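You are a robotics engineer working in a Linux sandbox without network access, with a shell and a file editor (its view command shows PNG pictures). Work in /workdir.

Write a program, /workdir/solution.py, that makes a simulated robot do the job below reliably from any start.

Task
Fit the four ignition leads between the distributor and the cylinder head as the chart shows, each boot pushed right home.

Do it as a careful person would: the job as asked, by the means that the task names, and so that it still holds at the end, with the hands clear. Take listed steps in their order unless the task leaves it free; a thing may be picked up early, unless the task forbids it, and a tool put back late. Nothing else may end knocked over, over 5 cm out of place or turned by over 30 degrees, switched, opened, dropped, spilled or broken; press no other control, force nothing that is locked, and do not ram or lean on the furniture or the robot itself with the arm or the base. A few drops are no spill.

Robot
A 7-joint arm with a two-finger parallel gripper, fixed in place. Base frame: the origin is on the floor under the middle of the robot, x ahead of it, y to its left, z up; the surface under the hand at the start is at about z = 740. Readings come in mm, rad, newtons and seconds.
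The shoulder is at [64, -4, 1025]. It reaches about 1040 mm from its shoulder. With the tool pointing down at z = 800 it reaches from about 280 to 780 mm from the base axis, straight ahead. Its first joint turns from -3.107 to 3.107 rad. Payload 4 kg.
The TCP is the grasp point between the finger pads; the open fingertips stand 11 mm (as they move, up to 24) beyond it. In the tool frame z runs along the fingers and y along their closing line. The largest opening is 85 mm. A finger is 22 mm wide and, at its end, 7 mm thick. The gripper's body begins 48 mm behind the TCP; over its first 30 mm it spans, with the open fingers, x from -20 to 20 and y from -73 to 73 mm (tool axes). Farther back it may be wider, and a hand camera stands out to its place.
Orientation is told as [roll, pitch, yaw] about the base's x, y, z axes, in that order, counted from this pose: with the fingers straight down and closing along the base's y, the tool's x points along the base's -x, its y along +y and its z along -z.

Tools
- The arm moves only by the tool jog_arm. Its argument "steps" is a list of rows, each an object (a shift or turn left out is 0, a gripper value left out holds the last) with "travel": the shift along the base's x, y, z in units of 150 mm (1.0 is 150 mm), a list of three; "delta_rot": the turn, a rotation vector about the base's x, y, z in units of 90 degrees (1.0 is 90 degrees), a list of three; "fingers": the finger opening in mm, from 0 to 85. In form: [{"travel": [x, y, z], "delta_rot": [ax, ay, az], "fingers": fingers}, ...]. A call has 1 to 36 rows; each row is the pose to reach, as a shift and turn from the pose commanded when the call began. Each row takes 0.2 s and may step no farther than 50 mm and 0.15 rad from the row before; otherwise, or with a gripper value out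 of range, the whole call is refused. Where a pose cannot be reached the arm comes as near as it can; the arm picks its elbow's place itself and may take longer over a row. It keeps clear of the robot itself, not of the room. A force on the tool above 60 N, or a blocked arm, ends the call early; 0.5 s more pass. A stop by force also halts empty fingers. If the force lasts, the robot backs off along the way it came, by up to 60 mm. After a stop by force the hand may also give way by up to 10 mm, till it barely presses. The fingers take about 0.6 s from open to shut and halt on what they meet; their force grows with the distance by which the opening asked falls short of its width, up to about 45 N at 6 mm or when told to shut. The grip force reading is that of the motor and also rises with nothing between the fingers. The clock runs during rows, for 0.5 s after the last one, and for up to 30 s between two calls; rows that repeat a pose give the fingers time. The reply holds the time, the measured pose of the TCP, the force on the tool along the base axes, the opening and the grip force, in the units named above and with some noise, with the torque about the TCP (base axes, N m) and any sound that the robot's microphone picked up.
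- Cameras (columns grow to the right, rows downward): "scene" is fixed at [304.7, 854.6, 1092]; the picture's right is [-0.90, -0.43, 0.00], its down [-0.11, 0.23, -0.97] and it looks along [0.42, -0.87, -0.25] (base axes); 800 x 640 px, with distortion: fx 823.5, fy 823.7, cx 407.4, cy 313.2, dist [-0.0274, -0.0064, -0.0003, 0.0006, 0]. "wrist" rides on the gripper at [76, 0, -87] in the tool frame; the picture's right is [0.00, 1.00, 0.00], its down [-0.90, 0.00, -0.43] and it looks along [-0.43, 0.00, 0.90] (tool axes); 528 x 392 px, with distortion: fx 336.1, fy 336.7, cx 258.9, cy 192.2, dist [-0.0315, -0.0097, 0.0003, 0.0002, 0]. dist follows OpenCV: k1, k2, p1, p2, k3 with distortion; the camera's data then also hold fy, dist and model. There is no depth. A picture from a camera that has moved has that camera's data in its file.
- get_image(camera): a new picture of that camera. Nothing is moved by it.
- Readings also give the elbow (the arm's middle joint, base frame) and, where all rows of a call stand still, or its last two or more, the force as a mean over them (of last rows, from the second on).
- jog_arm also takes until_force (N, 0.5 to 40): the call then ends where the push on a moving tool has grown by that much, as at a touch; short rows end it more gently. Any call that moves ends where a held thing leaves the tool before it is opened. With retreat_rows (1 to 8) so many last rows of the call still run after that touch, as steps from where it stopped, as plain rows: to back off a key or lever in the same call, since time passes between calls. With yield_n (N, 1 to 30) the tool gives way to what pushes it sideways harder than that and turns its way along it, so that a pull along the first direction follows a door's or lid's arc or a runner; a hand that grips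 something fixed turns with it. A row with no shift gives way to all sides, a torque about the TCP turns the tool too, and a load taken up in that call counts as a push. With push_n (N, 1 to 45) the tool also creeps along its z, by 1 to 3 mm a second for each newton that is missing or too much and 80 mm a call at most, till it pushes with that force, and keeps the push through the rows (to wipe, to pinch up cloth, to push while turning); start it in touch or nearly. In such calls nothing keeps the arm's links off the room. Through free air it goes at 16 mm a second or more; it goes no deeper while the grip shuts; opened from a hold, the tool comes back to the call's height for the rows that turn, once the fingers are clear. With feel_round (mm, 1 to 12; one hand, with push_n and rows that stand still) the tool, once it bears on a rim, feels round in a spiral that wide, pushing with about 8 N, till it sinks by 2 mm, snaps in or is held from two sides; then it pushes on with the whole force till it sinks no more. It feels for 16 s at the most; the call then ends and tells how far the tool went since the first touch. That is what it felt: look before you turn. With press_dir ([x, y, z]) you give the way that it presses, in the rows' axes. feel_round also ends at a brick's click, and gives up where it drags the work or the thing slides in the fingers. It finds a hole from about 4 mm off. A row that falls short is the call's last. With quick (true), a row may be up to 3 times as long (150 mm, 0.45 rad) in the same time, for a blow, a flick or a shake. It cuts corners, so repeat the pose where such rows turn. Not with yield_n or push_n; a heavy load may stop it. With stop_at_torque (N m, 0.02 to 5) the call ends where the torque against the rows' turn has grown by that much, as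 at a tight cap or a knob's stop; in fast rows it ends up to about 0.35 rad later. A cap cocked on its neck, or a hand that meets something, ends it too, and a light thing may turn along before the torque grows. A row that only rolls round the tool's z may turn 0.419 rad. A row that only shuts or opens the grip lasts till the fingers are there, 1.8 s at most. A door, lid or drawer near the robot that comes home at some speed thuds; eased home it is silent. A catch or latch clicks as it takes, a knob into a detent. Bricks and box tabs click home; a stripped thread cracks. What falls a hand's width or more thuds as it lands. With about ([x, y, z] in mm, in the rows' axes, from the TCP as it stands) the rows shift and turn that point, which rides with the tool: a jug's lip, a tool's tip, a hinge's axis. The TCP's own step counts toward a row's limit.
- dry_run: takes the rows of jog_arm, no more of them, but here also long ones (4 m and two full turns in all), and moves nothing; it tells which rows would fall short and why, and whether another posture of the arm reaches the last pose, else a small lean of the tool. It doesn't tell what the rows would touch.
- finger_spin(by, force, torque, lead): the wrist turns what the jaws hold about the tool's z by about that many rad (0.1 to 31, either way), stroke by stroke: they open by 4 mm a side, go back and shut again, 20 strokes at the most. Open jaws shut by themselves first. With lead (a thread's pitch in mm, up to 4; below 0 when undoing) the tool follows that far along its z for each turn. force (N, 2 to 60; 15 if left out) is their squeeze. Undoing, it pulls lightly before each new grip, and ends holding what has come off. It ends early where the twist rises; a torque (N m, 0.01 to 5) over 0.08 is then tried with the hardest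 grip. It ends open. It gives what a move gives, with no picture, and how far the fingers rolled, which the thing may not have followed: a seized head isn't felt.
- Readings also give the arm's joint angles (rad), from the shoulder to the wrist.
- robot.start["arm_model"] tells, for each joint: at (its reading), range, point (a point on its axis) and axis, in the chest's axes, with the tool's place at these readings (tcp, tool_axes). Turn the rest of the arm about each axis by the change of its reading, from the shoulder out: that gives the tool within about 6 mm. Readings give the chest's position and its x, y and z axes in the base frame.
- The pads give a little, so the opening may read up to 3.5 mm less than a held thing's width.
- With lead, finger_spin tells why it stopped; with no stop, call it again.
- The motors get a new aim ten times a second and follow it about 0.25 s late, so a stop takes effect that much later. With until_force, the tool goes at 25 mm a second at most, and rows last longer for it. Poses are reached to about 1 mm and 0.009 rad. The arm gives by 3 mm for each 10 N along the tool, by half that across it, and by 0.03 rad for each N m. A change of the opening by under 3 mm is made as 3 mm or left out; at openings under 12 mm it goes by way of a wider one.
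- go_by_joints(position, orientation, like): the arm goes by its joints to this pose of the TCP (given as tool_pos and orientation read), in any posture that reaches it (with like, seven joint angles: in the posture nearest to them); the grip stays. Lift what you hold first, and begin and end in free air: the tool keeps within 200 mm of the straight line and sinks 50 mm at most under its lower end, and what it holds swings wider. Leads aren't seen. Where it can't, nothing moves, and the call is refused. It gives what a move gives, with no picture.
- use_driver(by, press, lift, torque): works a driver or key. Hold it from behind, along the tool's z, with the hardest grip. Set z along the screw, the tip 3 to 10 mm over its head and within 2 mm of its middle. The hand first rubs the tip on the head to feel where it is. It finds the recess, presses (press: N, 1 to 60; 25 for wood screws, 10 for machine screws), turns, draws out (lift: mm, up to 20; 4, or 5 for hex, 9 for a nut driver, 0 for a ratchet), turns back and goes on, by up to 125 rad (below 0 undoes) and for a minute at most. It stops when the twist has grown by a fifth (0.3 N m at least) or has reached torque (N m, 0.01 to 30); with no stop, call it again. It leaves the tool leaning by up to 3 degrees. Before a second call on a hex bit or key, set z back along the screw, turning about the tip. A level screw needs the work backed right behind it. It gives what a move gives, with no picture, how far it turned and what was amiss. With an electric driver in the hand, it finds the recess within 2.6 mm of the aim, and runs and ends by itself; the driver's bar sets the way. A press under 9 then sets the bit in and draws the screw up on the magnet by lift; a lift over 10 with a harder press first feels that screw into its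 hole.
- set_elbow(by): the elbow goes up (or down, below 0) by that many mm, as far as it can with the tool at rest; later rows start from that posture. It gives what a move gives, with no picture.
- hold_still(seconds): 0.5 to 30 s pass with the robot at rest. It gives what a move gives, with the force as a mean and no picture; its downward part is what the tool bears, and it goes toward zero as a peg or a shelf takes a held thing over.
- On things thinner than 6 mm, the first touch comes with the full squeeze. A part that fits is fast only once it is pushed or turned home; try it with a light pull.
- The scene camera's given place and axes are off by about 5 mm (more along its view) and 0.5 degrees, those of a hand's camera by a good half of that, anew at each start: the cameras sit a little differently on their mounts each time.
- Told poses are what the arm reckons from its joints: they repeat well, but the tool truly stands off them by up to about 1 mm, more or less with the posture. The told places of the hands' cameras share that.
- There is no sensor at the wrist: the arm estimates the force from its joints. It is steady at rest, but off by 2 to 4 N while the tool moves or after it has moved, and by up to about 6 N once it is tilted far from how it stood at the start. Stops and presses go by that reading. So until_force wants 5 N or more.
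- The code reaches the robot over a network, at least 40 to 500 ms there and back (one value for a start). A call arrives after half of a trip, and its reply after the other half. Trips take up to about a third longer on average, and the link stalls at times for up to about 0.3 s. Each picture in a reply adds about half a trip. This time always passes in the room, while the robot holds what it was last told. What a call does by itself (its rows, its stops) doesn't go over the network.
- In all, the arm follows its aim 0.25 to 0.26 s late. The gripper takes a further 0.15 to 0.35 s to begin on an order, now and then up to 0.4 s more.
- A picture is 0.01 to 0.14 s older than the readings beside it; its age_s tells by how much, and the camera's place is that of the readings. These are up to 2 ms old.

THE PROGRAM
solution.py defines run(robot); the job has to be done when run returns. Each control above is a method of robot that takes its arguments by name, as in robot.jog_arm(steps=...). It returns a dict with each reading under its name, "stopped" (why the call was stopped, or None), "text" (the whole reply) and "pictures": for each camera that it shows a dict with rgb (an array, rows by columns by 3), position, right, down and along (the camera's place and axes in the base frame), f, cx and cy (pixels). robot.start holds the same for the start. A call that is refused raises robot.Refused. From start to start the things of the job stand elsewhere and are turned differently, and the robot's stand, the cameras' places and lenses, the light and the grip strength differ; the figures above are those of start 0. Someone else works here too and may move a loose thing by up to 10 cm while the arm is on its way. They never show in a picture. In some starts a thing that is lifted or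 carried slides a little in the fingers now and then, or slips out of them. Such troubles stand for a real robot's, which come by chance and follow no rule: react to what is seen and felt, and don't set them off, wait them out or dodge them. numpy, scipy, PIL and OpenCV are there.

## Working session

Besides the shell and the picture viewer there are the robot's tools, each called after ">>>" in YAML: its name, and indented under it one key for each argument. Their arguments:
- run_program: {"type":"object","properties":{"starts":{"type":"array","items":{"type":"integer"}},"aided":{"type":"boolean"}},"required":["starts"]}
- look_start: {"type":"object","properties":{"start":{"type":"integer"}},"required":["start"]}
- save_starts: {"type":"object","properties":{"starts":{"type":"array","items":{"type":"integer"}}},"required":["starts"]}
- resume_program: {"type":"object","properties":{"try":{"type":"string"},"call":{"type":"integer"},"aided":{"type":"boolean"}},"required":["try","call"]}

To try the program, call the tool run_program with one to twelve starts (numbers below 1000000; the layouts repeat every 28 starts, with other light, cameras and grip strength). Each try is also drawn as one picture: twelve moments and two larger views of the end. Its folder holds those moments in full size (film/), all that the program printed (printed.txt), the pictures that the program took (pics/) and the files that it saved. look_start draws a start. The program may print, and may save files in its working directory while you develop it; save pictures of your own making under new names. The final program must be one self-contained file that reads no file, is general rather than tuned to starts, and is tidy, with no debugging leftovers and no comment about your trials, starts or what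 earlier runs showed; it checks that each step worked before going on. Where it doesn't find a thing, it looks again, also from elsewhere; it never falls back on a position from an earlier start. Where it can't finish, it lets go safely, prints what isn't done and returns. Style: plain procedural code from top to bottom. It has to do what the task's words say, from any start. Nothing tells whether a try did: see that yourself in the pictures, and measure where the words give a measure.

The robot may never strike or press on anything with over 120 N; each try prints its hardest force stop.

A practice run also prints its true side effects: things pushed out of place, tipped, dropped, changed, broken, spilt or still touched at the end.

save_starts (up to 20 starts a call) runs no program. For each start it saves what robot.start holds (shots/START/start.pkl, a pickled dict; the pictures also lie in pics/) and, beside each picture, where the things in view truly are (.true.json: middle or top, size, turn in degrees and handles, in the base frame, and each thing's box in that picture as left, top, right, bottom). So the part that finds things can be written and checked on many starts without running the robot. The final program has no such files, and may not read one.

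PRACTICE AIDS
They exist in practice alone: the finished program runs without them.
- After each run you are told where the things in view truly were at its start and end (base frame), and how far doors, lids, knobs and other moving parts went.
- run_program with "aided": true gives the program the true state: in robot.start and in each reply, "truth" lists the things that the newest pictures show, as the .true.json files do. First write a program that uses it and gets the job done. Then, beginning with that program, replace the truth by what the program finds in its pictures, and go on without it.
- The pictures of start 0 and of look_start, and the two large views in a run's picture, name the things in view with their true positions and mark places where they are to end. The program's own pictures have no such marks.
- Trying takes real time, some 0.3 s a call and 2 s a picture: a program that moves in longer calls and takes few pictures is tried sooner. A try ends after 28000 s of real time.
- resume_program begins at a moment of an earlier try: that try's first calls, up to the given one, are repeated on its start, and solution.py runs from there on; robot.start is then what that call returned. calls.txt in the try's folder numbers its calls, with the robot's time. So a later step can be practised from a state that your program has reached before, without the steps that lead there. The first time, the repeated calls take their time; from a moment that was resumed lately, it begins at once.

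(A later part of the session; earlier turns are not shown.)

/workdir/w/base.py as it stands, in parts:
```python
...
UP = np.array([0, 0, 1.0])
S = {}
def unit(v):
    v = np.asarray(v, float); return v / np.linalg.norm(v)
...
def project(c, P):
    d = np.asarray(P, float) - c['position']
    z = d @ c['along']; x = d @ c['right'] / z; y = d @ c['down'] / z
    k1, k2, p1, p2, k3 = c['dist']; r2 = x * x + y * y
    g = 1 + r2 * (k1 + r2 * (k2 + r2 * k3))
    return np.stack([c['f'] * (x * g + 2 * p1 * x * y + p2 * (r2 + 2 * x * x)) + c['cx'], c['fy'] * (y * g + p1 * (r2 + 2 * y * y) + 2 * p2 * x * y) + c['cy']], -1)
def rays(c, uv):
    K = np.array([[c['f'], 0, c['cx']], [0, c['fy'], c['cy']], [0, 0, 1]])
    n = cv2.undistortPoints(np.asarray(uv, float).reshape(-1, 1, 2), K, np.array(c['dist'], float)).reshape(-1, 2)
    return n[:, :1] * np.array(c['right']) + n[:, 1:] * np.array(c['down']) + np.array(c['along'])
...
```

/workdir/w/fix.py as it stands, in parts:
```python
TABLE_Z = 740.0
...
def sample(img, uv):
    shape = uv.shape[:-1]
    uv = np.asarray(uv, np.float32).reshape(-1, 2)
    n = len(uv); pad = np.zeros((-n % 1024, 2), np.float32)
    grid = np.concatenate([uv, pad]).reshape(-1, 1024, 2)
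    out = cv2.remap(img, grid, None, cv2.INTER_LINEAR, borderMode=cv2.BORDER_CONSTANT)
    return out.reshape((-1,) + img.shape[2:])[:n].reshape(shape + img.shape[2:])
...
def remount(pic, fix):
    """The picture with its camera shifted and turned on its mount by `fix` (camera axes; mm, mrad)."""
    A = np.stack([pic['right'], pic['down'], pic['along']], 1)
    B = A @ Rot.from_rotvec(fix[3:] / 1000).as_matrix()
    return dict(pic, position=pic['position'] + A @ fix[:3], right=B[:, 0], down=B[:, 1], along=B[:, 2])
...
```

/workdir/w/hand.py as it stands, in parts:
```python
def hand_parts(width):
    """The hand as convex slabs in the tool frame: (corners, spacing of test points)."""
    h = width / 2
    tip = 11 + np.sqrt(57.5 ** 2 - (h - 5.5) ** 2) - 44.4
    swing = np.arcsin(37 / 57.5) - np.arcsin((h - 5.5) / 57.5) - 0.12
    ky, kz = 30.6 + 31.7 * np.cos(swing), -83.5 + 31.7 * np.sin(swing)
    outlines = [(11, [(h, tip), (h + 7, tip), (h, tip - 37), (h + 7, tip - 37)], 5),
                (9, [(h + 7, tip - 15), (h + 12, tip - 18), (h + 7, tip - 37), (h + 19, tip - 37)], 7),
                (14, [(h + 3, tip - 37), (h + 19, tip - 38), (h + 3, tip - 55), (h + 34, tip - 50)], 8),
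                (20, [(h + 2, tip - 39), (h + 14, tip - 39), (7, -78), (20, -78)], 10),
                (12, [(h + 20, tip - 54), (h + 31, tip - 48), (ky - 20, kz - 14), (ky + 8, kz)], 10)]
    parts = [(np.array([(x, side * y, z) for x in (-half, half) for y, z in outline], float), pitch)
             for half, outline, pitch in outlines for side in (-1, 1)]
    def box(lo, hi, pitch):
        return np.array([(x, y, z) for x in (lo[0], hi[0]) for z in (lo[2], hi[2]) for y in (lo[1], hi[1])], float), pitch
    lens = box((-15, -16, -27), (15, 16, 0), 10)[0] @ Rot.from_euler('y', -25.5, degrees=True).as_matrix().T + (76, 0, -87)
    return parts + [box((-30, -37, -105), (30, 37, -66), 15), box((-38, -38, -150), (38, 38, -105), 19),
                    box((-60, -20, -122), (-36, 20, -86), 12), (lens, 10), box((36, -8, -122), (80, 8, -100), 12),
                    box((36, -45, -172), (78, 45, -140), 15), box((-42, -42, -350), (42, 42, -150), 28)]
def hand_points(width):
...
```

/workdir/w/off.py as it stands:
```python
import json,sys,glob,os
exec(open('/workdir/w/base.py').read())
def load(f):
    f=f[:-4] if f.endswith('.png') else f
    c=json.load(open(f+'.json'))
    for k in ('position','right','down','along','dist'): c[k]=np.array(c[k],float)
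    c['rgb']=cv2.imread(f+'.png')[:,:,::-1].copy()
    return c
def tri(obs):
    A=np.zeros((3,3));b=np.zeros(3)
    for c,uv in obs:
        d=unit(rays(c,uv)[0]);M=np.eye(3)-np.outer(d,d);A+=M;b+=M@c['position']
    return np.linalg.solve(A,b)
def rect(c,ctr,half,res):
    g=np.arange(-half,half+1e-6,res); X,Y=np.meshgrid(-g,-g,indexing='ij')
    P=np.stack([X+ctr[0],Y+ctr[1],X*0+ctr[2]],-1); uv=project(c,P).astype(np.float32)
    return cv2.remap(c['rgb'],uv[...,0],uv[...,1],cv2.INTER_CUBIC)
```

View /workdir/w/a.png

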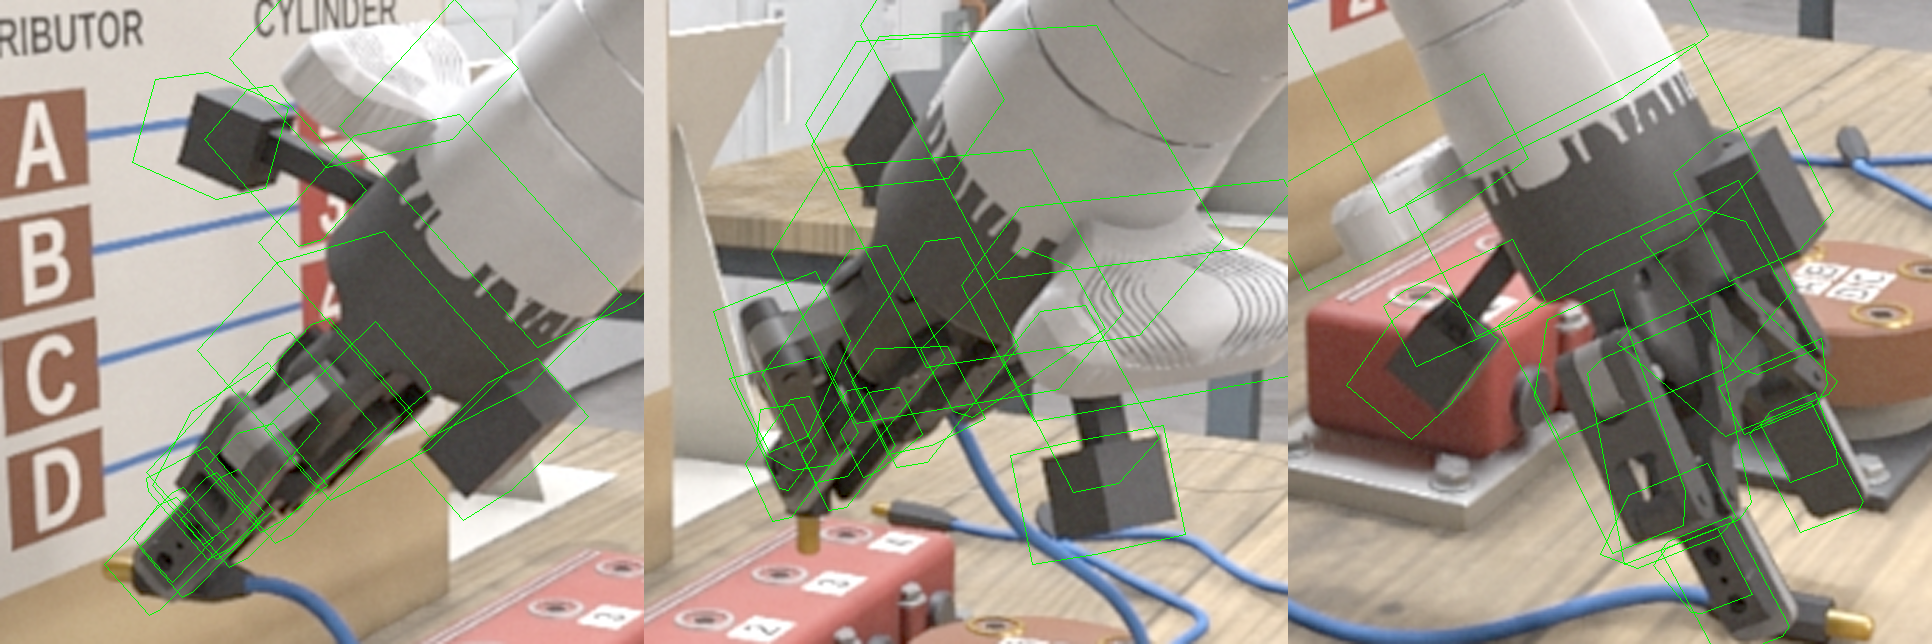

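View /workdir/w/b.png

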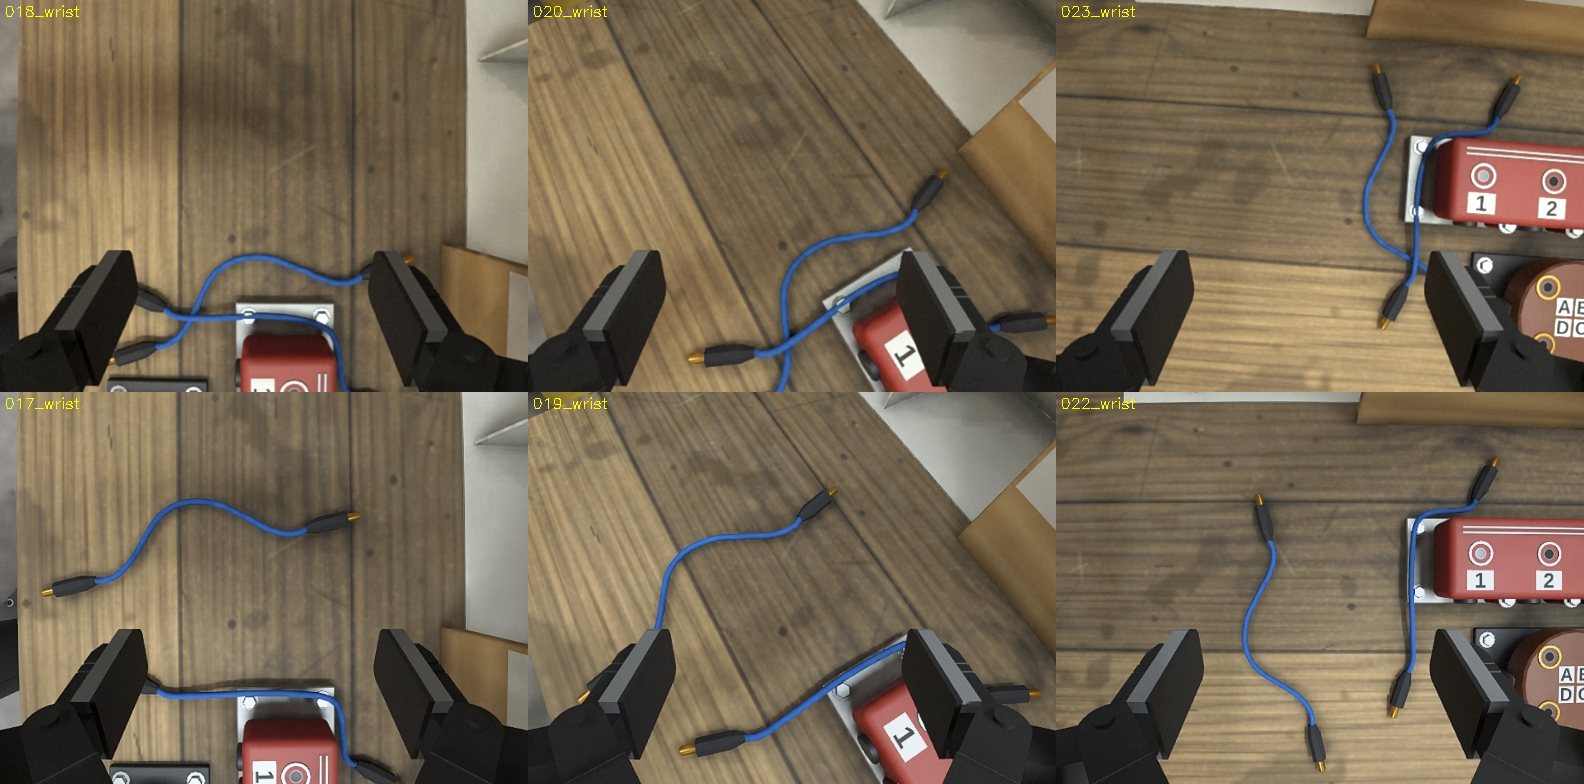

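```bash
cd /workdir; sed -i 's/box((-15, -16, -27), (15, 16, 0), 10)/box((-13, -14, -28), (13, 14, -1), 10)/; s/box((36, -45, -172), (78, 45, -140), 15)/box((36, -45, -160), (76, 45, -126), 15)/' w/hand.py
sed -i "s/58)/56.4)/g; s/(130, \(-\?[0-9]*\), 63)/(129, \1, 62.4)/g" w/fix.py; head -3 w/fix.py
cat > w/see.py <<'E'
PIN, BODY, BOOT = 14.0, 28.0, 40.0
RUBBER, BRASS, BLUE, SHOWN = range(4)
def ramp(v, lo, hi):
    return np.clip((v - lo) / (hi - lo), 0, 1)
def across(d):
    """Two unit vectors square to the direction(s) d."""
    a = np.cross(d, np.where(np.abs(d[..., 2:]) < 0.9, UP, [1.0, 0, 0]))
    a /= np.linalg.norm(a, axis=-1, keepdims=True)
    return a, np.cross(d, a)
def classify(pic, width):
    """Adds maps of how much each pixel looks like rubber, brass and cable, and where the hand hides nothing."""
    rgb = cv2.GaussianBlur(pic['rgb'].astype(np.float32), (0, 0), 0.7)
    shown = np.ones(rgb.shape[:2], np.uint8)
    lens = dict(pic, position=np.array([76, 0, -87.]), right=np.array([0, 1., 0]), down=np.array([-0.903, 0, -0.43]), along=np.array([-0.43, 0, 0.903]))
    for corners, _ in hand_parts(width)[:10]:
        corners = np.maximum(corners, (-99, -99, -62))
        cv2.fillConvexPoly(shown, cv2.convexHull(project(remount(lens, S['mount']), corners).astype(np.int32)), 0)
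    shown = cv2.erode(shown, np.ones((5, 5), np.uint8))
    r, g, b = rgb.transpose(2, 0, 1)
    warm, hue = (r - b) / (r + b + 20), (g - b) / (np.abs(r - b) + 1)
    wood = (shown > 0) & (warm > 0.06) & (warm < 0.32) & (hue > 0.42) & (hue < 1.1) & (r > 60) & (r < 235)
    if wood.sum() > 2000:
        tone = np.median(rgb[wood], axis=0)
        rgb = rgb * (np.array([1.15, 1.0, 0.77]) * tone[1] / tone).astype(np.float32)
    r, g, b = rgb.transpose(2, 0, 1)
    warm, hue = (r - b) / (r + b + 10), (g - b) / (np.abs(r - b) + 1)
    rubber = ramp(warm, 0.15, 0.05) * ramp(warm, -0.27, -0.12) * ramp(rgb.max(2), 140, 100)
    brass = ramp(warm, 0.24, 0.40) * ramp(hue, 0.3, 0.42)
    blue = ramp(warm, -0.10, -0.28) * ramp(b - r, 12, 30)
    maps = np.dstack([rubber, brass, blue, np.ones_like(blue)]) * shown[..., None]
    return dict(pic, maps=maps.astype(np.float32))
def boot_score(views, at, d):
    """How well boots with shoulders `at` and directions `d` (n by 3) match the views, from 0 to 1."""
    total = weight = 0
    for v in views:
        ray = at - v['position']; ray /= np.linalg.norm(ray, axis=1, keepdims=True)
        n = np.cross(d, ray); sine = np.linalg.norm(n, axis=1); n /= sine[:, None] + 1e-9
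        spots = np.array([(s, t) for s in (-6, -16, -26) for t in (-4.5, 4.5)] + [(-34, 0), (6, 0), (11, 0), (-44, 0), (-47, 0)]
                         + [(s, t) for s in (-5, -18, -32) for t in (-11.5, 11.5)])
        m = sample(v['maps'], project(v, at[:, None] + spots[:, :1] * d[:, None] + spots[:, 1:] * n[:, None]))
        ends = (m[:, 7:9, BRASS].mean(1) + 0.15) * (m[:, 9:11, BLUE].mean(1) + 0.15) / 1.15 ** 2
        fit = m[:, :7, RUBBER].mean(1) ** 2 * np.sqrt(ends) * (1 - 0.6 * m[:, 11:, RUBBER].mean(1))
        w = ramp(m[:, :11, SHOWN].mean(1), 0.8, 1.0) * ramp(sine, 0.25, 0.55)
        total = total + w * fit; weight = weight + w
    return total / np.maximum(weight, 2.0)
def boot_outline(view, at, d):
    """Points on the boot's outline in a view: (place, outward direction, what lies inside)."""
    back = unit(view['position'] - at); n = unit(np.cross(d, back)); near = np.cross(n, d); ahead = np.cross(back, n)
    out = []
    for side in (-n, n):
        out += [(at + s * d + np.interp(s, (-BOOT, -BODY), (4.4, 7.7)) * side, side, RUBBER) for s in np.arange(-37, -1, 3.0)]
        out += [(at + s * d + 4.2 * side, side, BRASS) for s in (5, 8, 11)]
    toward = d @ back > 0
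    for t in (-2, -0.7, 0.7, 2):
        def rim(radius):
            return t * n + np.sqrt(radius ** 2 - t ** 2) * near
        out += [(at + rim(4.2 if toward else 7.7), ahead, RUBBER), (at - BOOT * d + rim(4.4 if toward else 3.0), -ahead, RUBBER),
                (at + (PIN - 1.5) * d + rim(2.8) * (-1 if toward else 1) + 1.4 * ahead, ahead, BRASS)]
    return [np.array(a) for a in zip(*out)]
def fit_boot(views, at, d, firm=(30.0, 1.0), spans=(3.5, 2.5, 1.5)):
    """Fits the boot's outline to the edges in the views; `firm` is the doubt (mm, rad) about the guess."""
    at0, d0 = at, d
    for span in spans:
        a, b = across(d); rows, gaps, weights = [], [], []
        offsets = np.arange(-span - 1, span + 1.01, 0.25)
        for v in views:
            if np.linalg.norm(np.cross(d, unit(at - v['position']))) < 0.35:
                continue
            P, N, kind = boot_outline(v, at, d)
            m = sample(v['maps'], project(v, P[:, None] + offsets[:, None] * N[:, None]))
            k = np.arange(len(P)); line = m[k, :, kind]
            drop = line[:, :-8] - line[:, 8:]
            top = drop.max(1, keepdims=True)
            w = np.clip(drop - 0.6 * top, 0, None) * (np.abs(np.arange(drop.shape[1]) - drop.argmax(1)[:, None]) <= 8) + 1e-9
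            gaps.append(w @ offsets[4:-4] / w.sum(1))
            weights.append(ramp(top[:, 0], 0.25, 0.7) * (m[..., SHOWN].min(1) > 0.9) * np.where(kind == BRASS, 0.6, 1) * 200 / max(np.linalg.norm(at - v['position']), 150))
            s = (P - at) @ d
            rows.append(np.column_stack([N, s * (N @ a), s * (N @ b), kind == RUBBER, kind == BRASS]))
        if not rows:
            break
        A, y, w = np.concatenate(rows), np.concatenate(gaps), np.concatenate(weights)
        hold = np.diag(1 / np.array([firm[0]] * 3 + [firm[1]] * 2 + [0.4, 0.4]))
        rest = hold @ np.r_[at0 - at, (d0 - d) @ a, (d0 - d) @ b, 0, 0]
        x = np.zeros(7)
        for soft in (3.0, 1.0, 0.6, 0.5):
            k = w / np.sqrt(1 + ((A @ x - y) / soft) ** 2)
            x = np.linalg.lstsq(np.vstack([A * k[:, None], hold]), np.r_[y * k, rest], rcond=None)[0]
        at, d = at + x[:3], unit(d + x[3] * a + x[4] * b)
    return at, d
def find_boots(views):
    """The loose boots that the views show, best first."""
    k = np.arange(700) + 0.5
    z = 1 - 2 * k / 700
    dirs = np.stack([np.sqrt(1 - z * z) * np.cos(k * 2.39996), np.sqrt(1 - z * z) * np.sin(k * 2.39996), z], 1)[z < 0.75]
    pins = []
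    for v in views:
        brass = (v['maps'][..., BRASS] > 0.5).astype(np.uint8)
        count, label, stats, middles = cv2.connectedComponentsWithStats(cv2.morphologyEx(brass, cv2.MORPH_CLOSE, np.ones((3, 3))))
        rubber = cv2.morphologyEx((v['maps'][..., RUBBER] > 0.5).astype(np.uint8), cv2.MORPH_OPEN, np.ones((5, 5)))
        for i in np.unique(label[cv2.dilate(rubber, np.ones((9, 9))) > 0]):
            if i == 0 or not 8 < stats[i, 4] < 2000:
                continue
            P = v['position'] + np.arange(80, 700, 2.5)[:, None] * unit(rays(v, middles[i])[0])
            P = P[(P[:, 2] > TABLE_Z - 80) & (P[:, 2] < TABLE_Z + 170)]
            if len(P) < 3:
                continue
            agree = np.convolve(sum(sample(u['maps'], project(u, P))[:, BRASS] for u in views if u is not v), [1 / 3] * 3, 'same')
            for _ in range(2):
                j = np.argmax(agree)
                if agree[j] > 0.4 and all(np.linalg.norm(P[j] - q) > 3 for q in pins):
                    pins.append(P[j])
                agree[max(j - 6, 0):j + 7] = 0
    boots = []
    for pin in pins:
        at = pin - 7.5 * dirs
        score = boot_score(views, at, dirs); j = np.argmax(score)
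        if score[j] > 0.3:
            at, d = fit_boot(views, at[j], dirs[j])
            boots.append({'at': at, 'd': d, 'score': boot_score(views, at[None], d[None])[0]})
    kept = []
    for b in sorted(boots, key=lambda b: -b['score']):
        if b['score'] > 0.45 and all(np.linalg.norm(b['at'] - 15 * b['d'] - o['at'] + 15 * o['d']) > 11 for o in kept):
            kept.append(b)
    return kept
def cable_ridge(view):
    """A map that is 1 along the middle of each cable and falls off to its sides."""
    if 'ridge' not in view:
        inside = cv2.distanceTransform((view['maps'][..., BLUE] > 0.4).astype(np.uint8), cv2.DIST_L2, 5)
        ridge = np.sqrt(inside / np.maximum(cv2.dilate(inside, np.ones((9, 9))), 1))
        ridge = 0.85 * cv2.GaussianBlur(ridge, (0, 0), 1.0) + 0.15 * cv2.GaussianBlur(ridge, (0, 0), 4.0)
        view['ridge'] = np.dstack([ridge, view['maps'][..., SHOWN]])
    return view['ridge']
def trace_cable(views, at, d, length=CABLE if 'CABLE' in globals() else 240, step=5.0):
    """Follows the cable from a boot's tail through space; gives its points and how well each is seen."""
    bends = np.array([(0, 0)] + [(r * np.cos(a + r * 9), r * np.sin(a + r * 9)) for r, n in ((0.1, 6), (0.22, 8), (0.4, 10)) for a in np.arange(n) * 2 * np.pi / n])
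    paths, heads, cost, seen = (at - BOOT * d)[None, None], -d[None], np.zeros(1), np.ones((1, 1))
    for _ in range(int(length / step)):
        a, b = across(heads)
        h = heads[:, None] + bends[:, :1] * a[:, None] + bends[:, 1:] * b[:, None]
        h /= np.linalg.norm(h, axis=2, keepdims=True)
        P = paths[:, -1:] + step * h
        m = np.array([sample(cable_ridge(v), project(v, P)) for v in views])
        good = ((m[..., 0] * m[..., 1]).sum(0) + 0.6 * (1 - m[..., 1]).sum(0) * 0.3) / (m[..., 1].sum(0) + 0.3 * (1 - m[..., 1]).sum(0))
        c = (cost[:, None] + 1 - good + 1.5 * (bends ** 2).sum(1) + 0.3 * ramp(P[..., 2], TABLE_Z + 2, TABLE_Z - 2)).ravel()
        order = np.argsort(c)[:2500]
        key = np.floor(np.concatenate([P / 1.5, h / 0.2], 2).reshape(-1, 6)[order]) @ (997.0 ** 0.5) ** np.arange(6)
        order = order[np.sort(np.unique(key, return_index=True)[1])[:250]]
        parent = order // len(bends)
        paths = np.concatenate([paths[parent], P.reshape(-1, 1, 3)[order]], 1)
        seen = np.concatenate([seen[parent], good.reshape(-1, 1)[order]], 1)
        heads, cost = h.reshape(-1, 3)[order], c[order]
    return paths[0], seen[0]
E
cat >> w/off.py <<'E'
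for _f in ('fix','arm','hand','see'): exec(open(f'/workdir/w/{_f}.py').read())
def true_boots(T):
    out=[]
    tails=[np.array(c) for t in T if t['name']=='ignition lead' for c in t['corners']]
    for t in T:
        if 'boot' in t['name']:
            c=np.array(t['centre']); k=min(tails,key=lambda a:abs(np.linalg.norm(a-c)-25))
            out.append((c,unit(c-k),t['yaw'],t.get('tilt',0)))
    return out
def draw(v,boots=(),cables=(),k=1.2,maps=False):
    im=(v['maps'][...,:3]*255).astype(np.uint8) if maps else v['rgb']
    im=cv2.resize(im,None,fx=k,fy=k,interpolation=cv2.INTER_CUBIC)
    for b in boots:
        for u in (project(v,boot_outline(v,b['at'],b['d'])[0])+.5)*k:
            if np.abs(u).max()<5000: cv2.circle(im,tuple(int(a) for a in u),0 if k<2 else 1,(0,255,0),-1)
    for i,c in enumerate(cables):
        cv2.polylines(im,[((project(v,c)+.5)*k).astype(np.int32)],False,[(255,255,0),(255,0,255),(255,255,255),(255,128,0)][i%4],1)
    return im[:,:,::-1]
def grid(ims,cols,out='w/a.png'):
    ims=list(ims)
    while len(ims)%cols: ims.append(np.zeros_like(ims[0]))
    cv2.imwrite(out,np.vstack([np.hstack(ims[k:k+cols]) for k in range(0,len(ims),cols)]))
E
cat > w/t.py <<'E'
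exec(open('w/off.py').read())
M={2:[-0.34,1.42,3.46,-2.63,7.21,-2.37],15:[0.78,-2.69,0.05,-3.18,6.77,-0.64],18:[-1.28,2.04,-2.66,0.89,2.63,-1.32]}
ims=[]
for s,idx in ((2,(0,6,7,8)),(15,(0,6,7,8)),(18,(0,6,7,8)),(2,(0,10,11,12)),(18,(0,10,11,12))):
    S['mount']=np.array(M[s]);F=sorted(glob.glob(f'runs/006_start{s}/pics/*wrist.png'))[1:]
    V=[classify(remount(load(F[i]),S['mount']),85) for i in idx]
    T=true_boots(pickle.load(open(f'runs/006_start{s}/truth.pkl','rb')))
    t=time.time();B=find_boots(V);print(s,time.time()-t)
    C=[]
    for b in B:
        c=b['at']-13*b['d'];tb=min(T,key=lambda t:np.linalg.norm(t[0]-c))
        P,g=trace_cable(V,b['at'],b['d']);C.append(P)
        e=min((np.linalg.norm(P-(o['at']-40*o['d']),axis=1) for o in B if o is not b),key=lambda e:e[-8:].min())
        print(c,c-tb[0],'%.2f'%b['score'],'yaw %.1f tilt %.1f'%((np.degrees(np.arctan2(b['d'][1],b['d'][0]))-tb[2])%180-90,np.degrees(np.arcsin(b['d'][2]))),tb[3],'cable %.2f %.1f %d'%(g.mean(),e.min(),e.argmin()))
    print(time.time()-t)
    if len(ims)<6: ims+=[draw(V[2],B,C),draw(V[3],B,maps=True)]
grid(ims[0::2]+ims[1::2],3)
E
python3 w/t.py
```

```text
TABLE_Z = 740.0
SOCKETS = {'A': (28, 28, 56.4), 'B': (28, -28, 56.4), 'C': (-28, -28, 56.4), 'D': (-28, 28, 56.4),
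           '1': (129, 102, 62.4), '2': (129, 34, 62.4), '3': (129, -34, 62.4), '4': (129, -102, 62.4)}
2 0.3576183319091797
[523.73 115.06 748.36] [ 0.73 -0.94  1.36] 0.93 yaw 0.3 tilt -2.6 90 cable 0.79 6.4 48
[769.03 209.24 747.93] [-0.97 -0.76  0.93] 0.92 yaw -0.1 tilt -4.5 90 cable 0.79 9.3 48
[775.09 127.24 746.91] [ 0.09  0.24 -0.09] 0.92 yaw 0.8 tilt -4.5 90 cable 0.79 10.0 48
[512.95 168.86 747.92] [-0.05 -1.14 -0.08] 0.48 yaw 7.6 tilt -5.1 87 cable 0.79 10.1 48
[505.06 165.7  727.21] [ -7.94  -4.3  -20.79] 0.46 yaw 6.1 tilt 3.0 87 cable 0.75 24.9 48
0.9823169708251953
15 0.2036728858947754
[579.11 273.85 747.84] [0.11 0.85 0.84] 0.94 yaw 0.9 tilt -1.6 90 cable 0.64 67.2 32
[820.23 303.59 747.88] [1.23 0.59 0.88] 0.89 yaw 6.9 tilt 32.8 90 cable 0.74 27.3 43
0.4569070339202881
18 0.2736549377441406
[470.22  73.72 748.01] [-0.78 -0.28  1.01] 0.98 yaw 0.8 tilt -5.5 90 cable 0.79 10.2 48
[711.89 -22.52 748.04] [-1.11 -0.52  1.04] 0.95 yaw 0.3 tilt -2.7 90 cable 0.79 7.4 48
[666.16 226.81 746.47] [-0.84 -0.19 -0.53] 0.90 yaw 1.7 tilt -7.5 90 cable 0.78 13.2 48
[395.6  166.18 723.6 ] [-14.4   -0.82 -23.4 ] 0.83 yaw -0.1 tilt 3.1 90 cable 0.54 21.7 9
[407.94 166.78 743.65] [-2.06 -0.22 -3.35] 0.70 yaw -0.7 tilt -5.3 90 cable 0.78 9.5 48
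[417.69 167.17 760.45] [ 7.69  0.17 13.45] 0.66 yaw -1.6 tilt -11.4 90 cable 0.77 8.2 48
1.025381088256836
2 0.1765596866607666
[ 513.69 -356.89  749.28] [0.69 0.11 2.28] 0.97 yaw 1.1 tilt -2.3 90 cable 0.78 15.4 48
[ 762.78 -272.84  748.85] [-1.22  0.16  1.85] 0.94 yaw 0.6 tilt -3.0 90 cable 0.78 14.6 48
[ 766.59 -160.42  748.42] [-1.41 -0.42  1.42] 0.93 yaw -0.1 tilt -1.7 90 cable 0.75 14.5 48
[ 510.97 -217.43  748.99] [ 0.97 -0.43  1.99] 0.90 yaw 0.9 tilt -4.8 90 cable 0.75 36.1 44
0.567979097366333
18 0.19243645668029785
[ 690.08 -329.2   747.8 ] [-0.92 -0.2   0.8 ] 0.88 yaw -1.2 tilt -3.8 90 cable 0.77 15.3 48
[ 443.93 -421.93  748.13] [-0.07  0.07  1.13] 0.87 yaw 0.1 tilt -3.1 90 cable 0.77 16.0 48
[ 450.07 -311.19  748.18] [-0.93 -0.19  1.18] 0.84 yaw -0.0 tilt -2.1 90 cable 0.78 15.6 48
[ 711.86 -280.97  746.74] [-1.14  0.03 -0.26] 0.82 yaw -0.3 tilt -4.7 90 cable 0.78 15.2 48
0.5941998958587646
```

View /workdir/w/a.png

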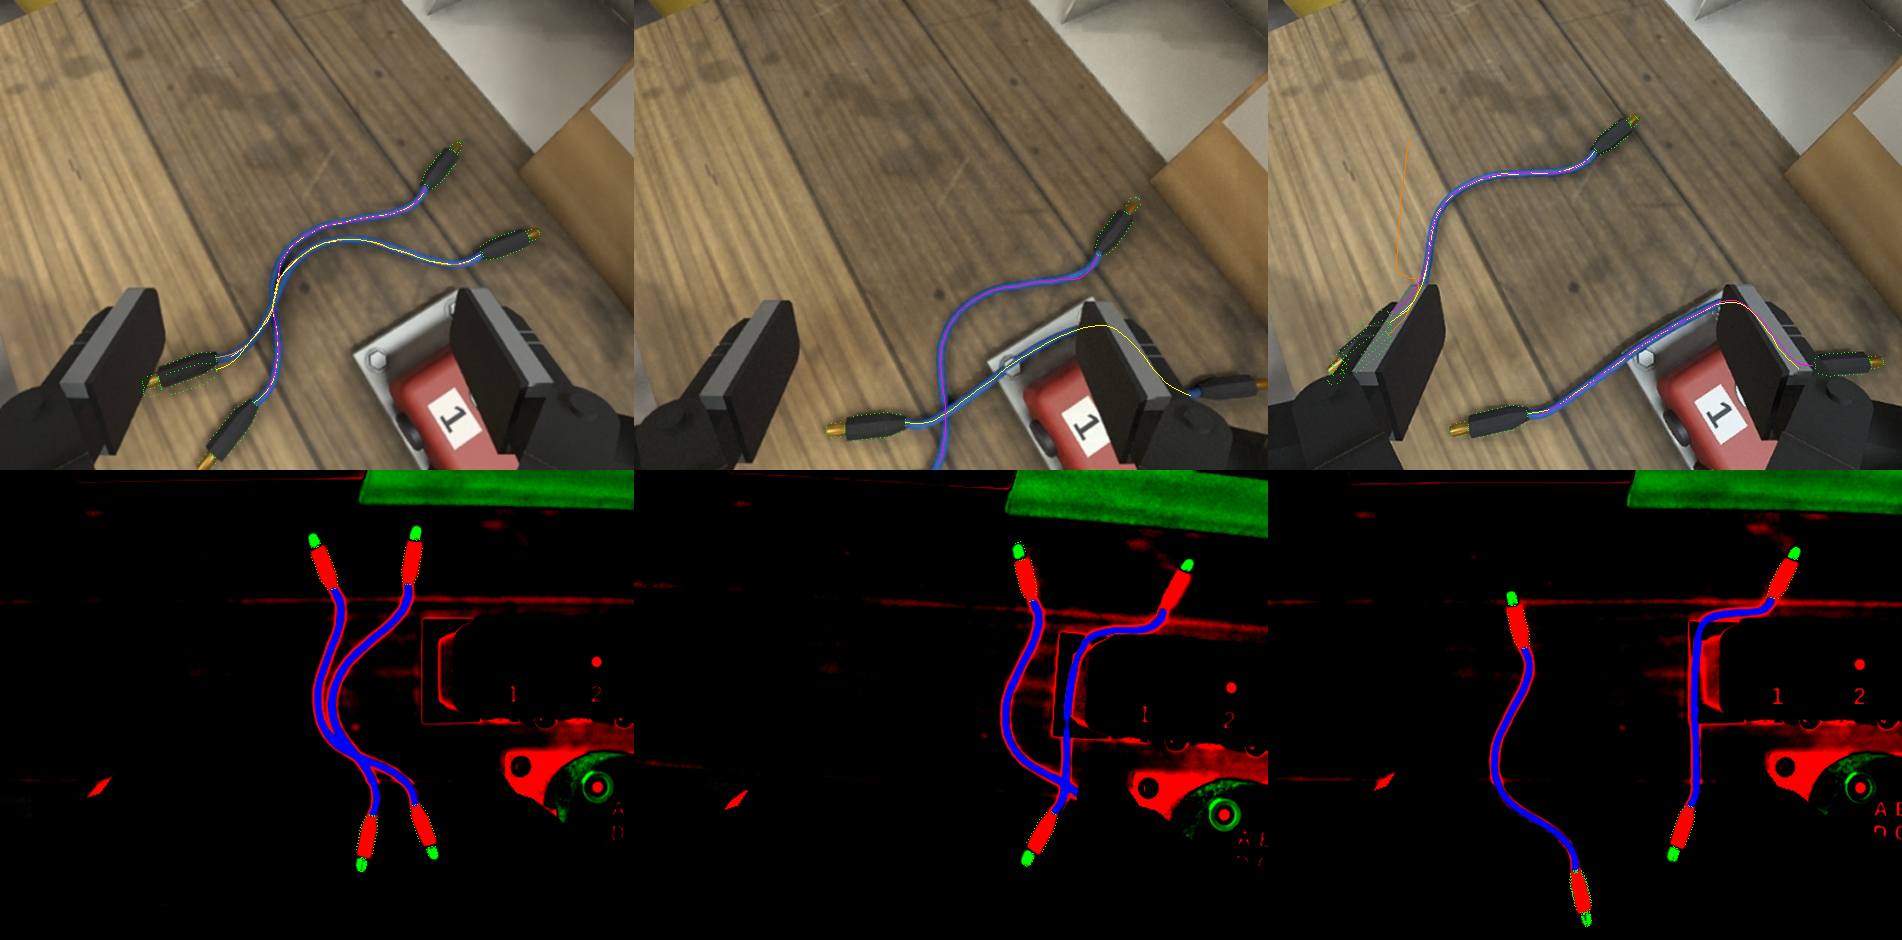

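```bash
cd /workdir; cat > w/t.py <<'E'
exec(open('w/off.py').read())
M={2:[-0.34,1.42,3.46,-2.63,7.21,-2.37],15:[0.78,-2.69,0.05,-3.18,6.77,-0.64],18:[-1.28,2.04,-2.66,0.89,2.63,-1.32]}
O={2:(545,-40.6,740),15:(595,110.2,740),18:(494.4,-90.5,740)}
BLOCKS=[((-50,-79,0),(50,79,8)),((78,-160,0),(174,160,8)),((86,-131,0),(166,131,62)),((72,-116,0),(90,116,40)),((284,-215,0),(300,215,440)),((300,-900,0),(500,900,260)),((-143,-900,-30),(500,900,0))]
POSTS=[(0,0,52,56)]+[(x,y,9,16) for x in(-37,37) for y in(-66,66)]+[(x,y,9,16) for x in(90,162) for y in(-147,147)]
def dr(v,o,k):
    im=cv2.resize(v['rgb'],None,fx=k,fy=k,interpolation=cv2.INTER_CUBIC)
    def pl(P):
        P=P[((P+o-v['position'])@v['along'])/np.linalg.norm(P+o-v['position'],axis=1)>.6]
        if len(P)>1: cv2.polylines(im,[((project(v,P+o)+.5)*k).astype(np.int32)],False,(0,255,0),1)
    for lo,hi in BLOCKS:
        for z in (lo[2],hi[2]):
            c=np.array([(lo[0],lo[1],z),(hi[0],lo[1],z),(hi[0],hi[1],z),(lo[0],hi[1],z),(lo[0],lo[1],z)],float)
            for a,b in zip(c,c[1:]):
                if z>0 or lo[0]>200 or (lo[2]<0 and z==0): pl(np.linspace(a,b,30))
    t=np.linspace(0,6.283,40)
    for x,y,r,h in POSTS: pl(np.stack([x+r*np.cos(t),y+r*np.sin(t),t*0+h],1))
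    return im[:,:,::-1]
ims=[]
for s,i in ((2,0),(15,0),(18,0),(2,2),(18,3),(18,4)):
    F=sorted(glob.glob(f'runs/006_start{s}/pics/*wrist.png'))[1:]
    ims.append(dr(remount(load(F[i]),np.array(M[s])),np.array(O[s]),1.2))
grid(ims,3)
E
python3 w/t.py
```

```text
(no output)
```

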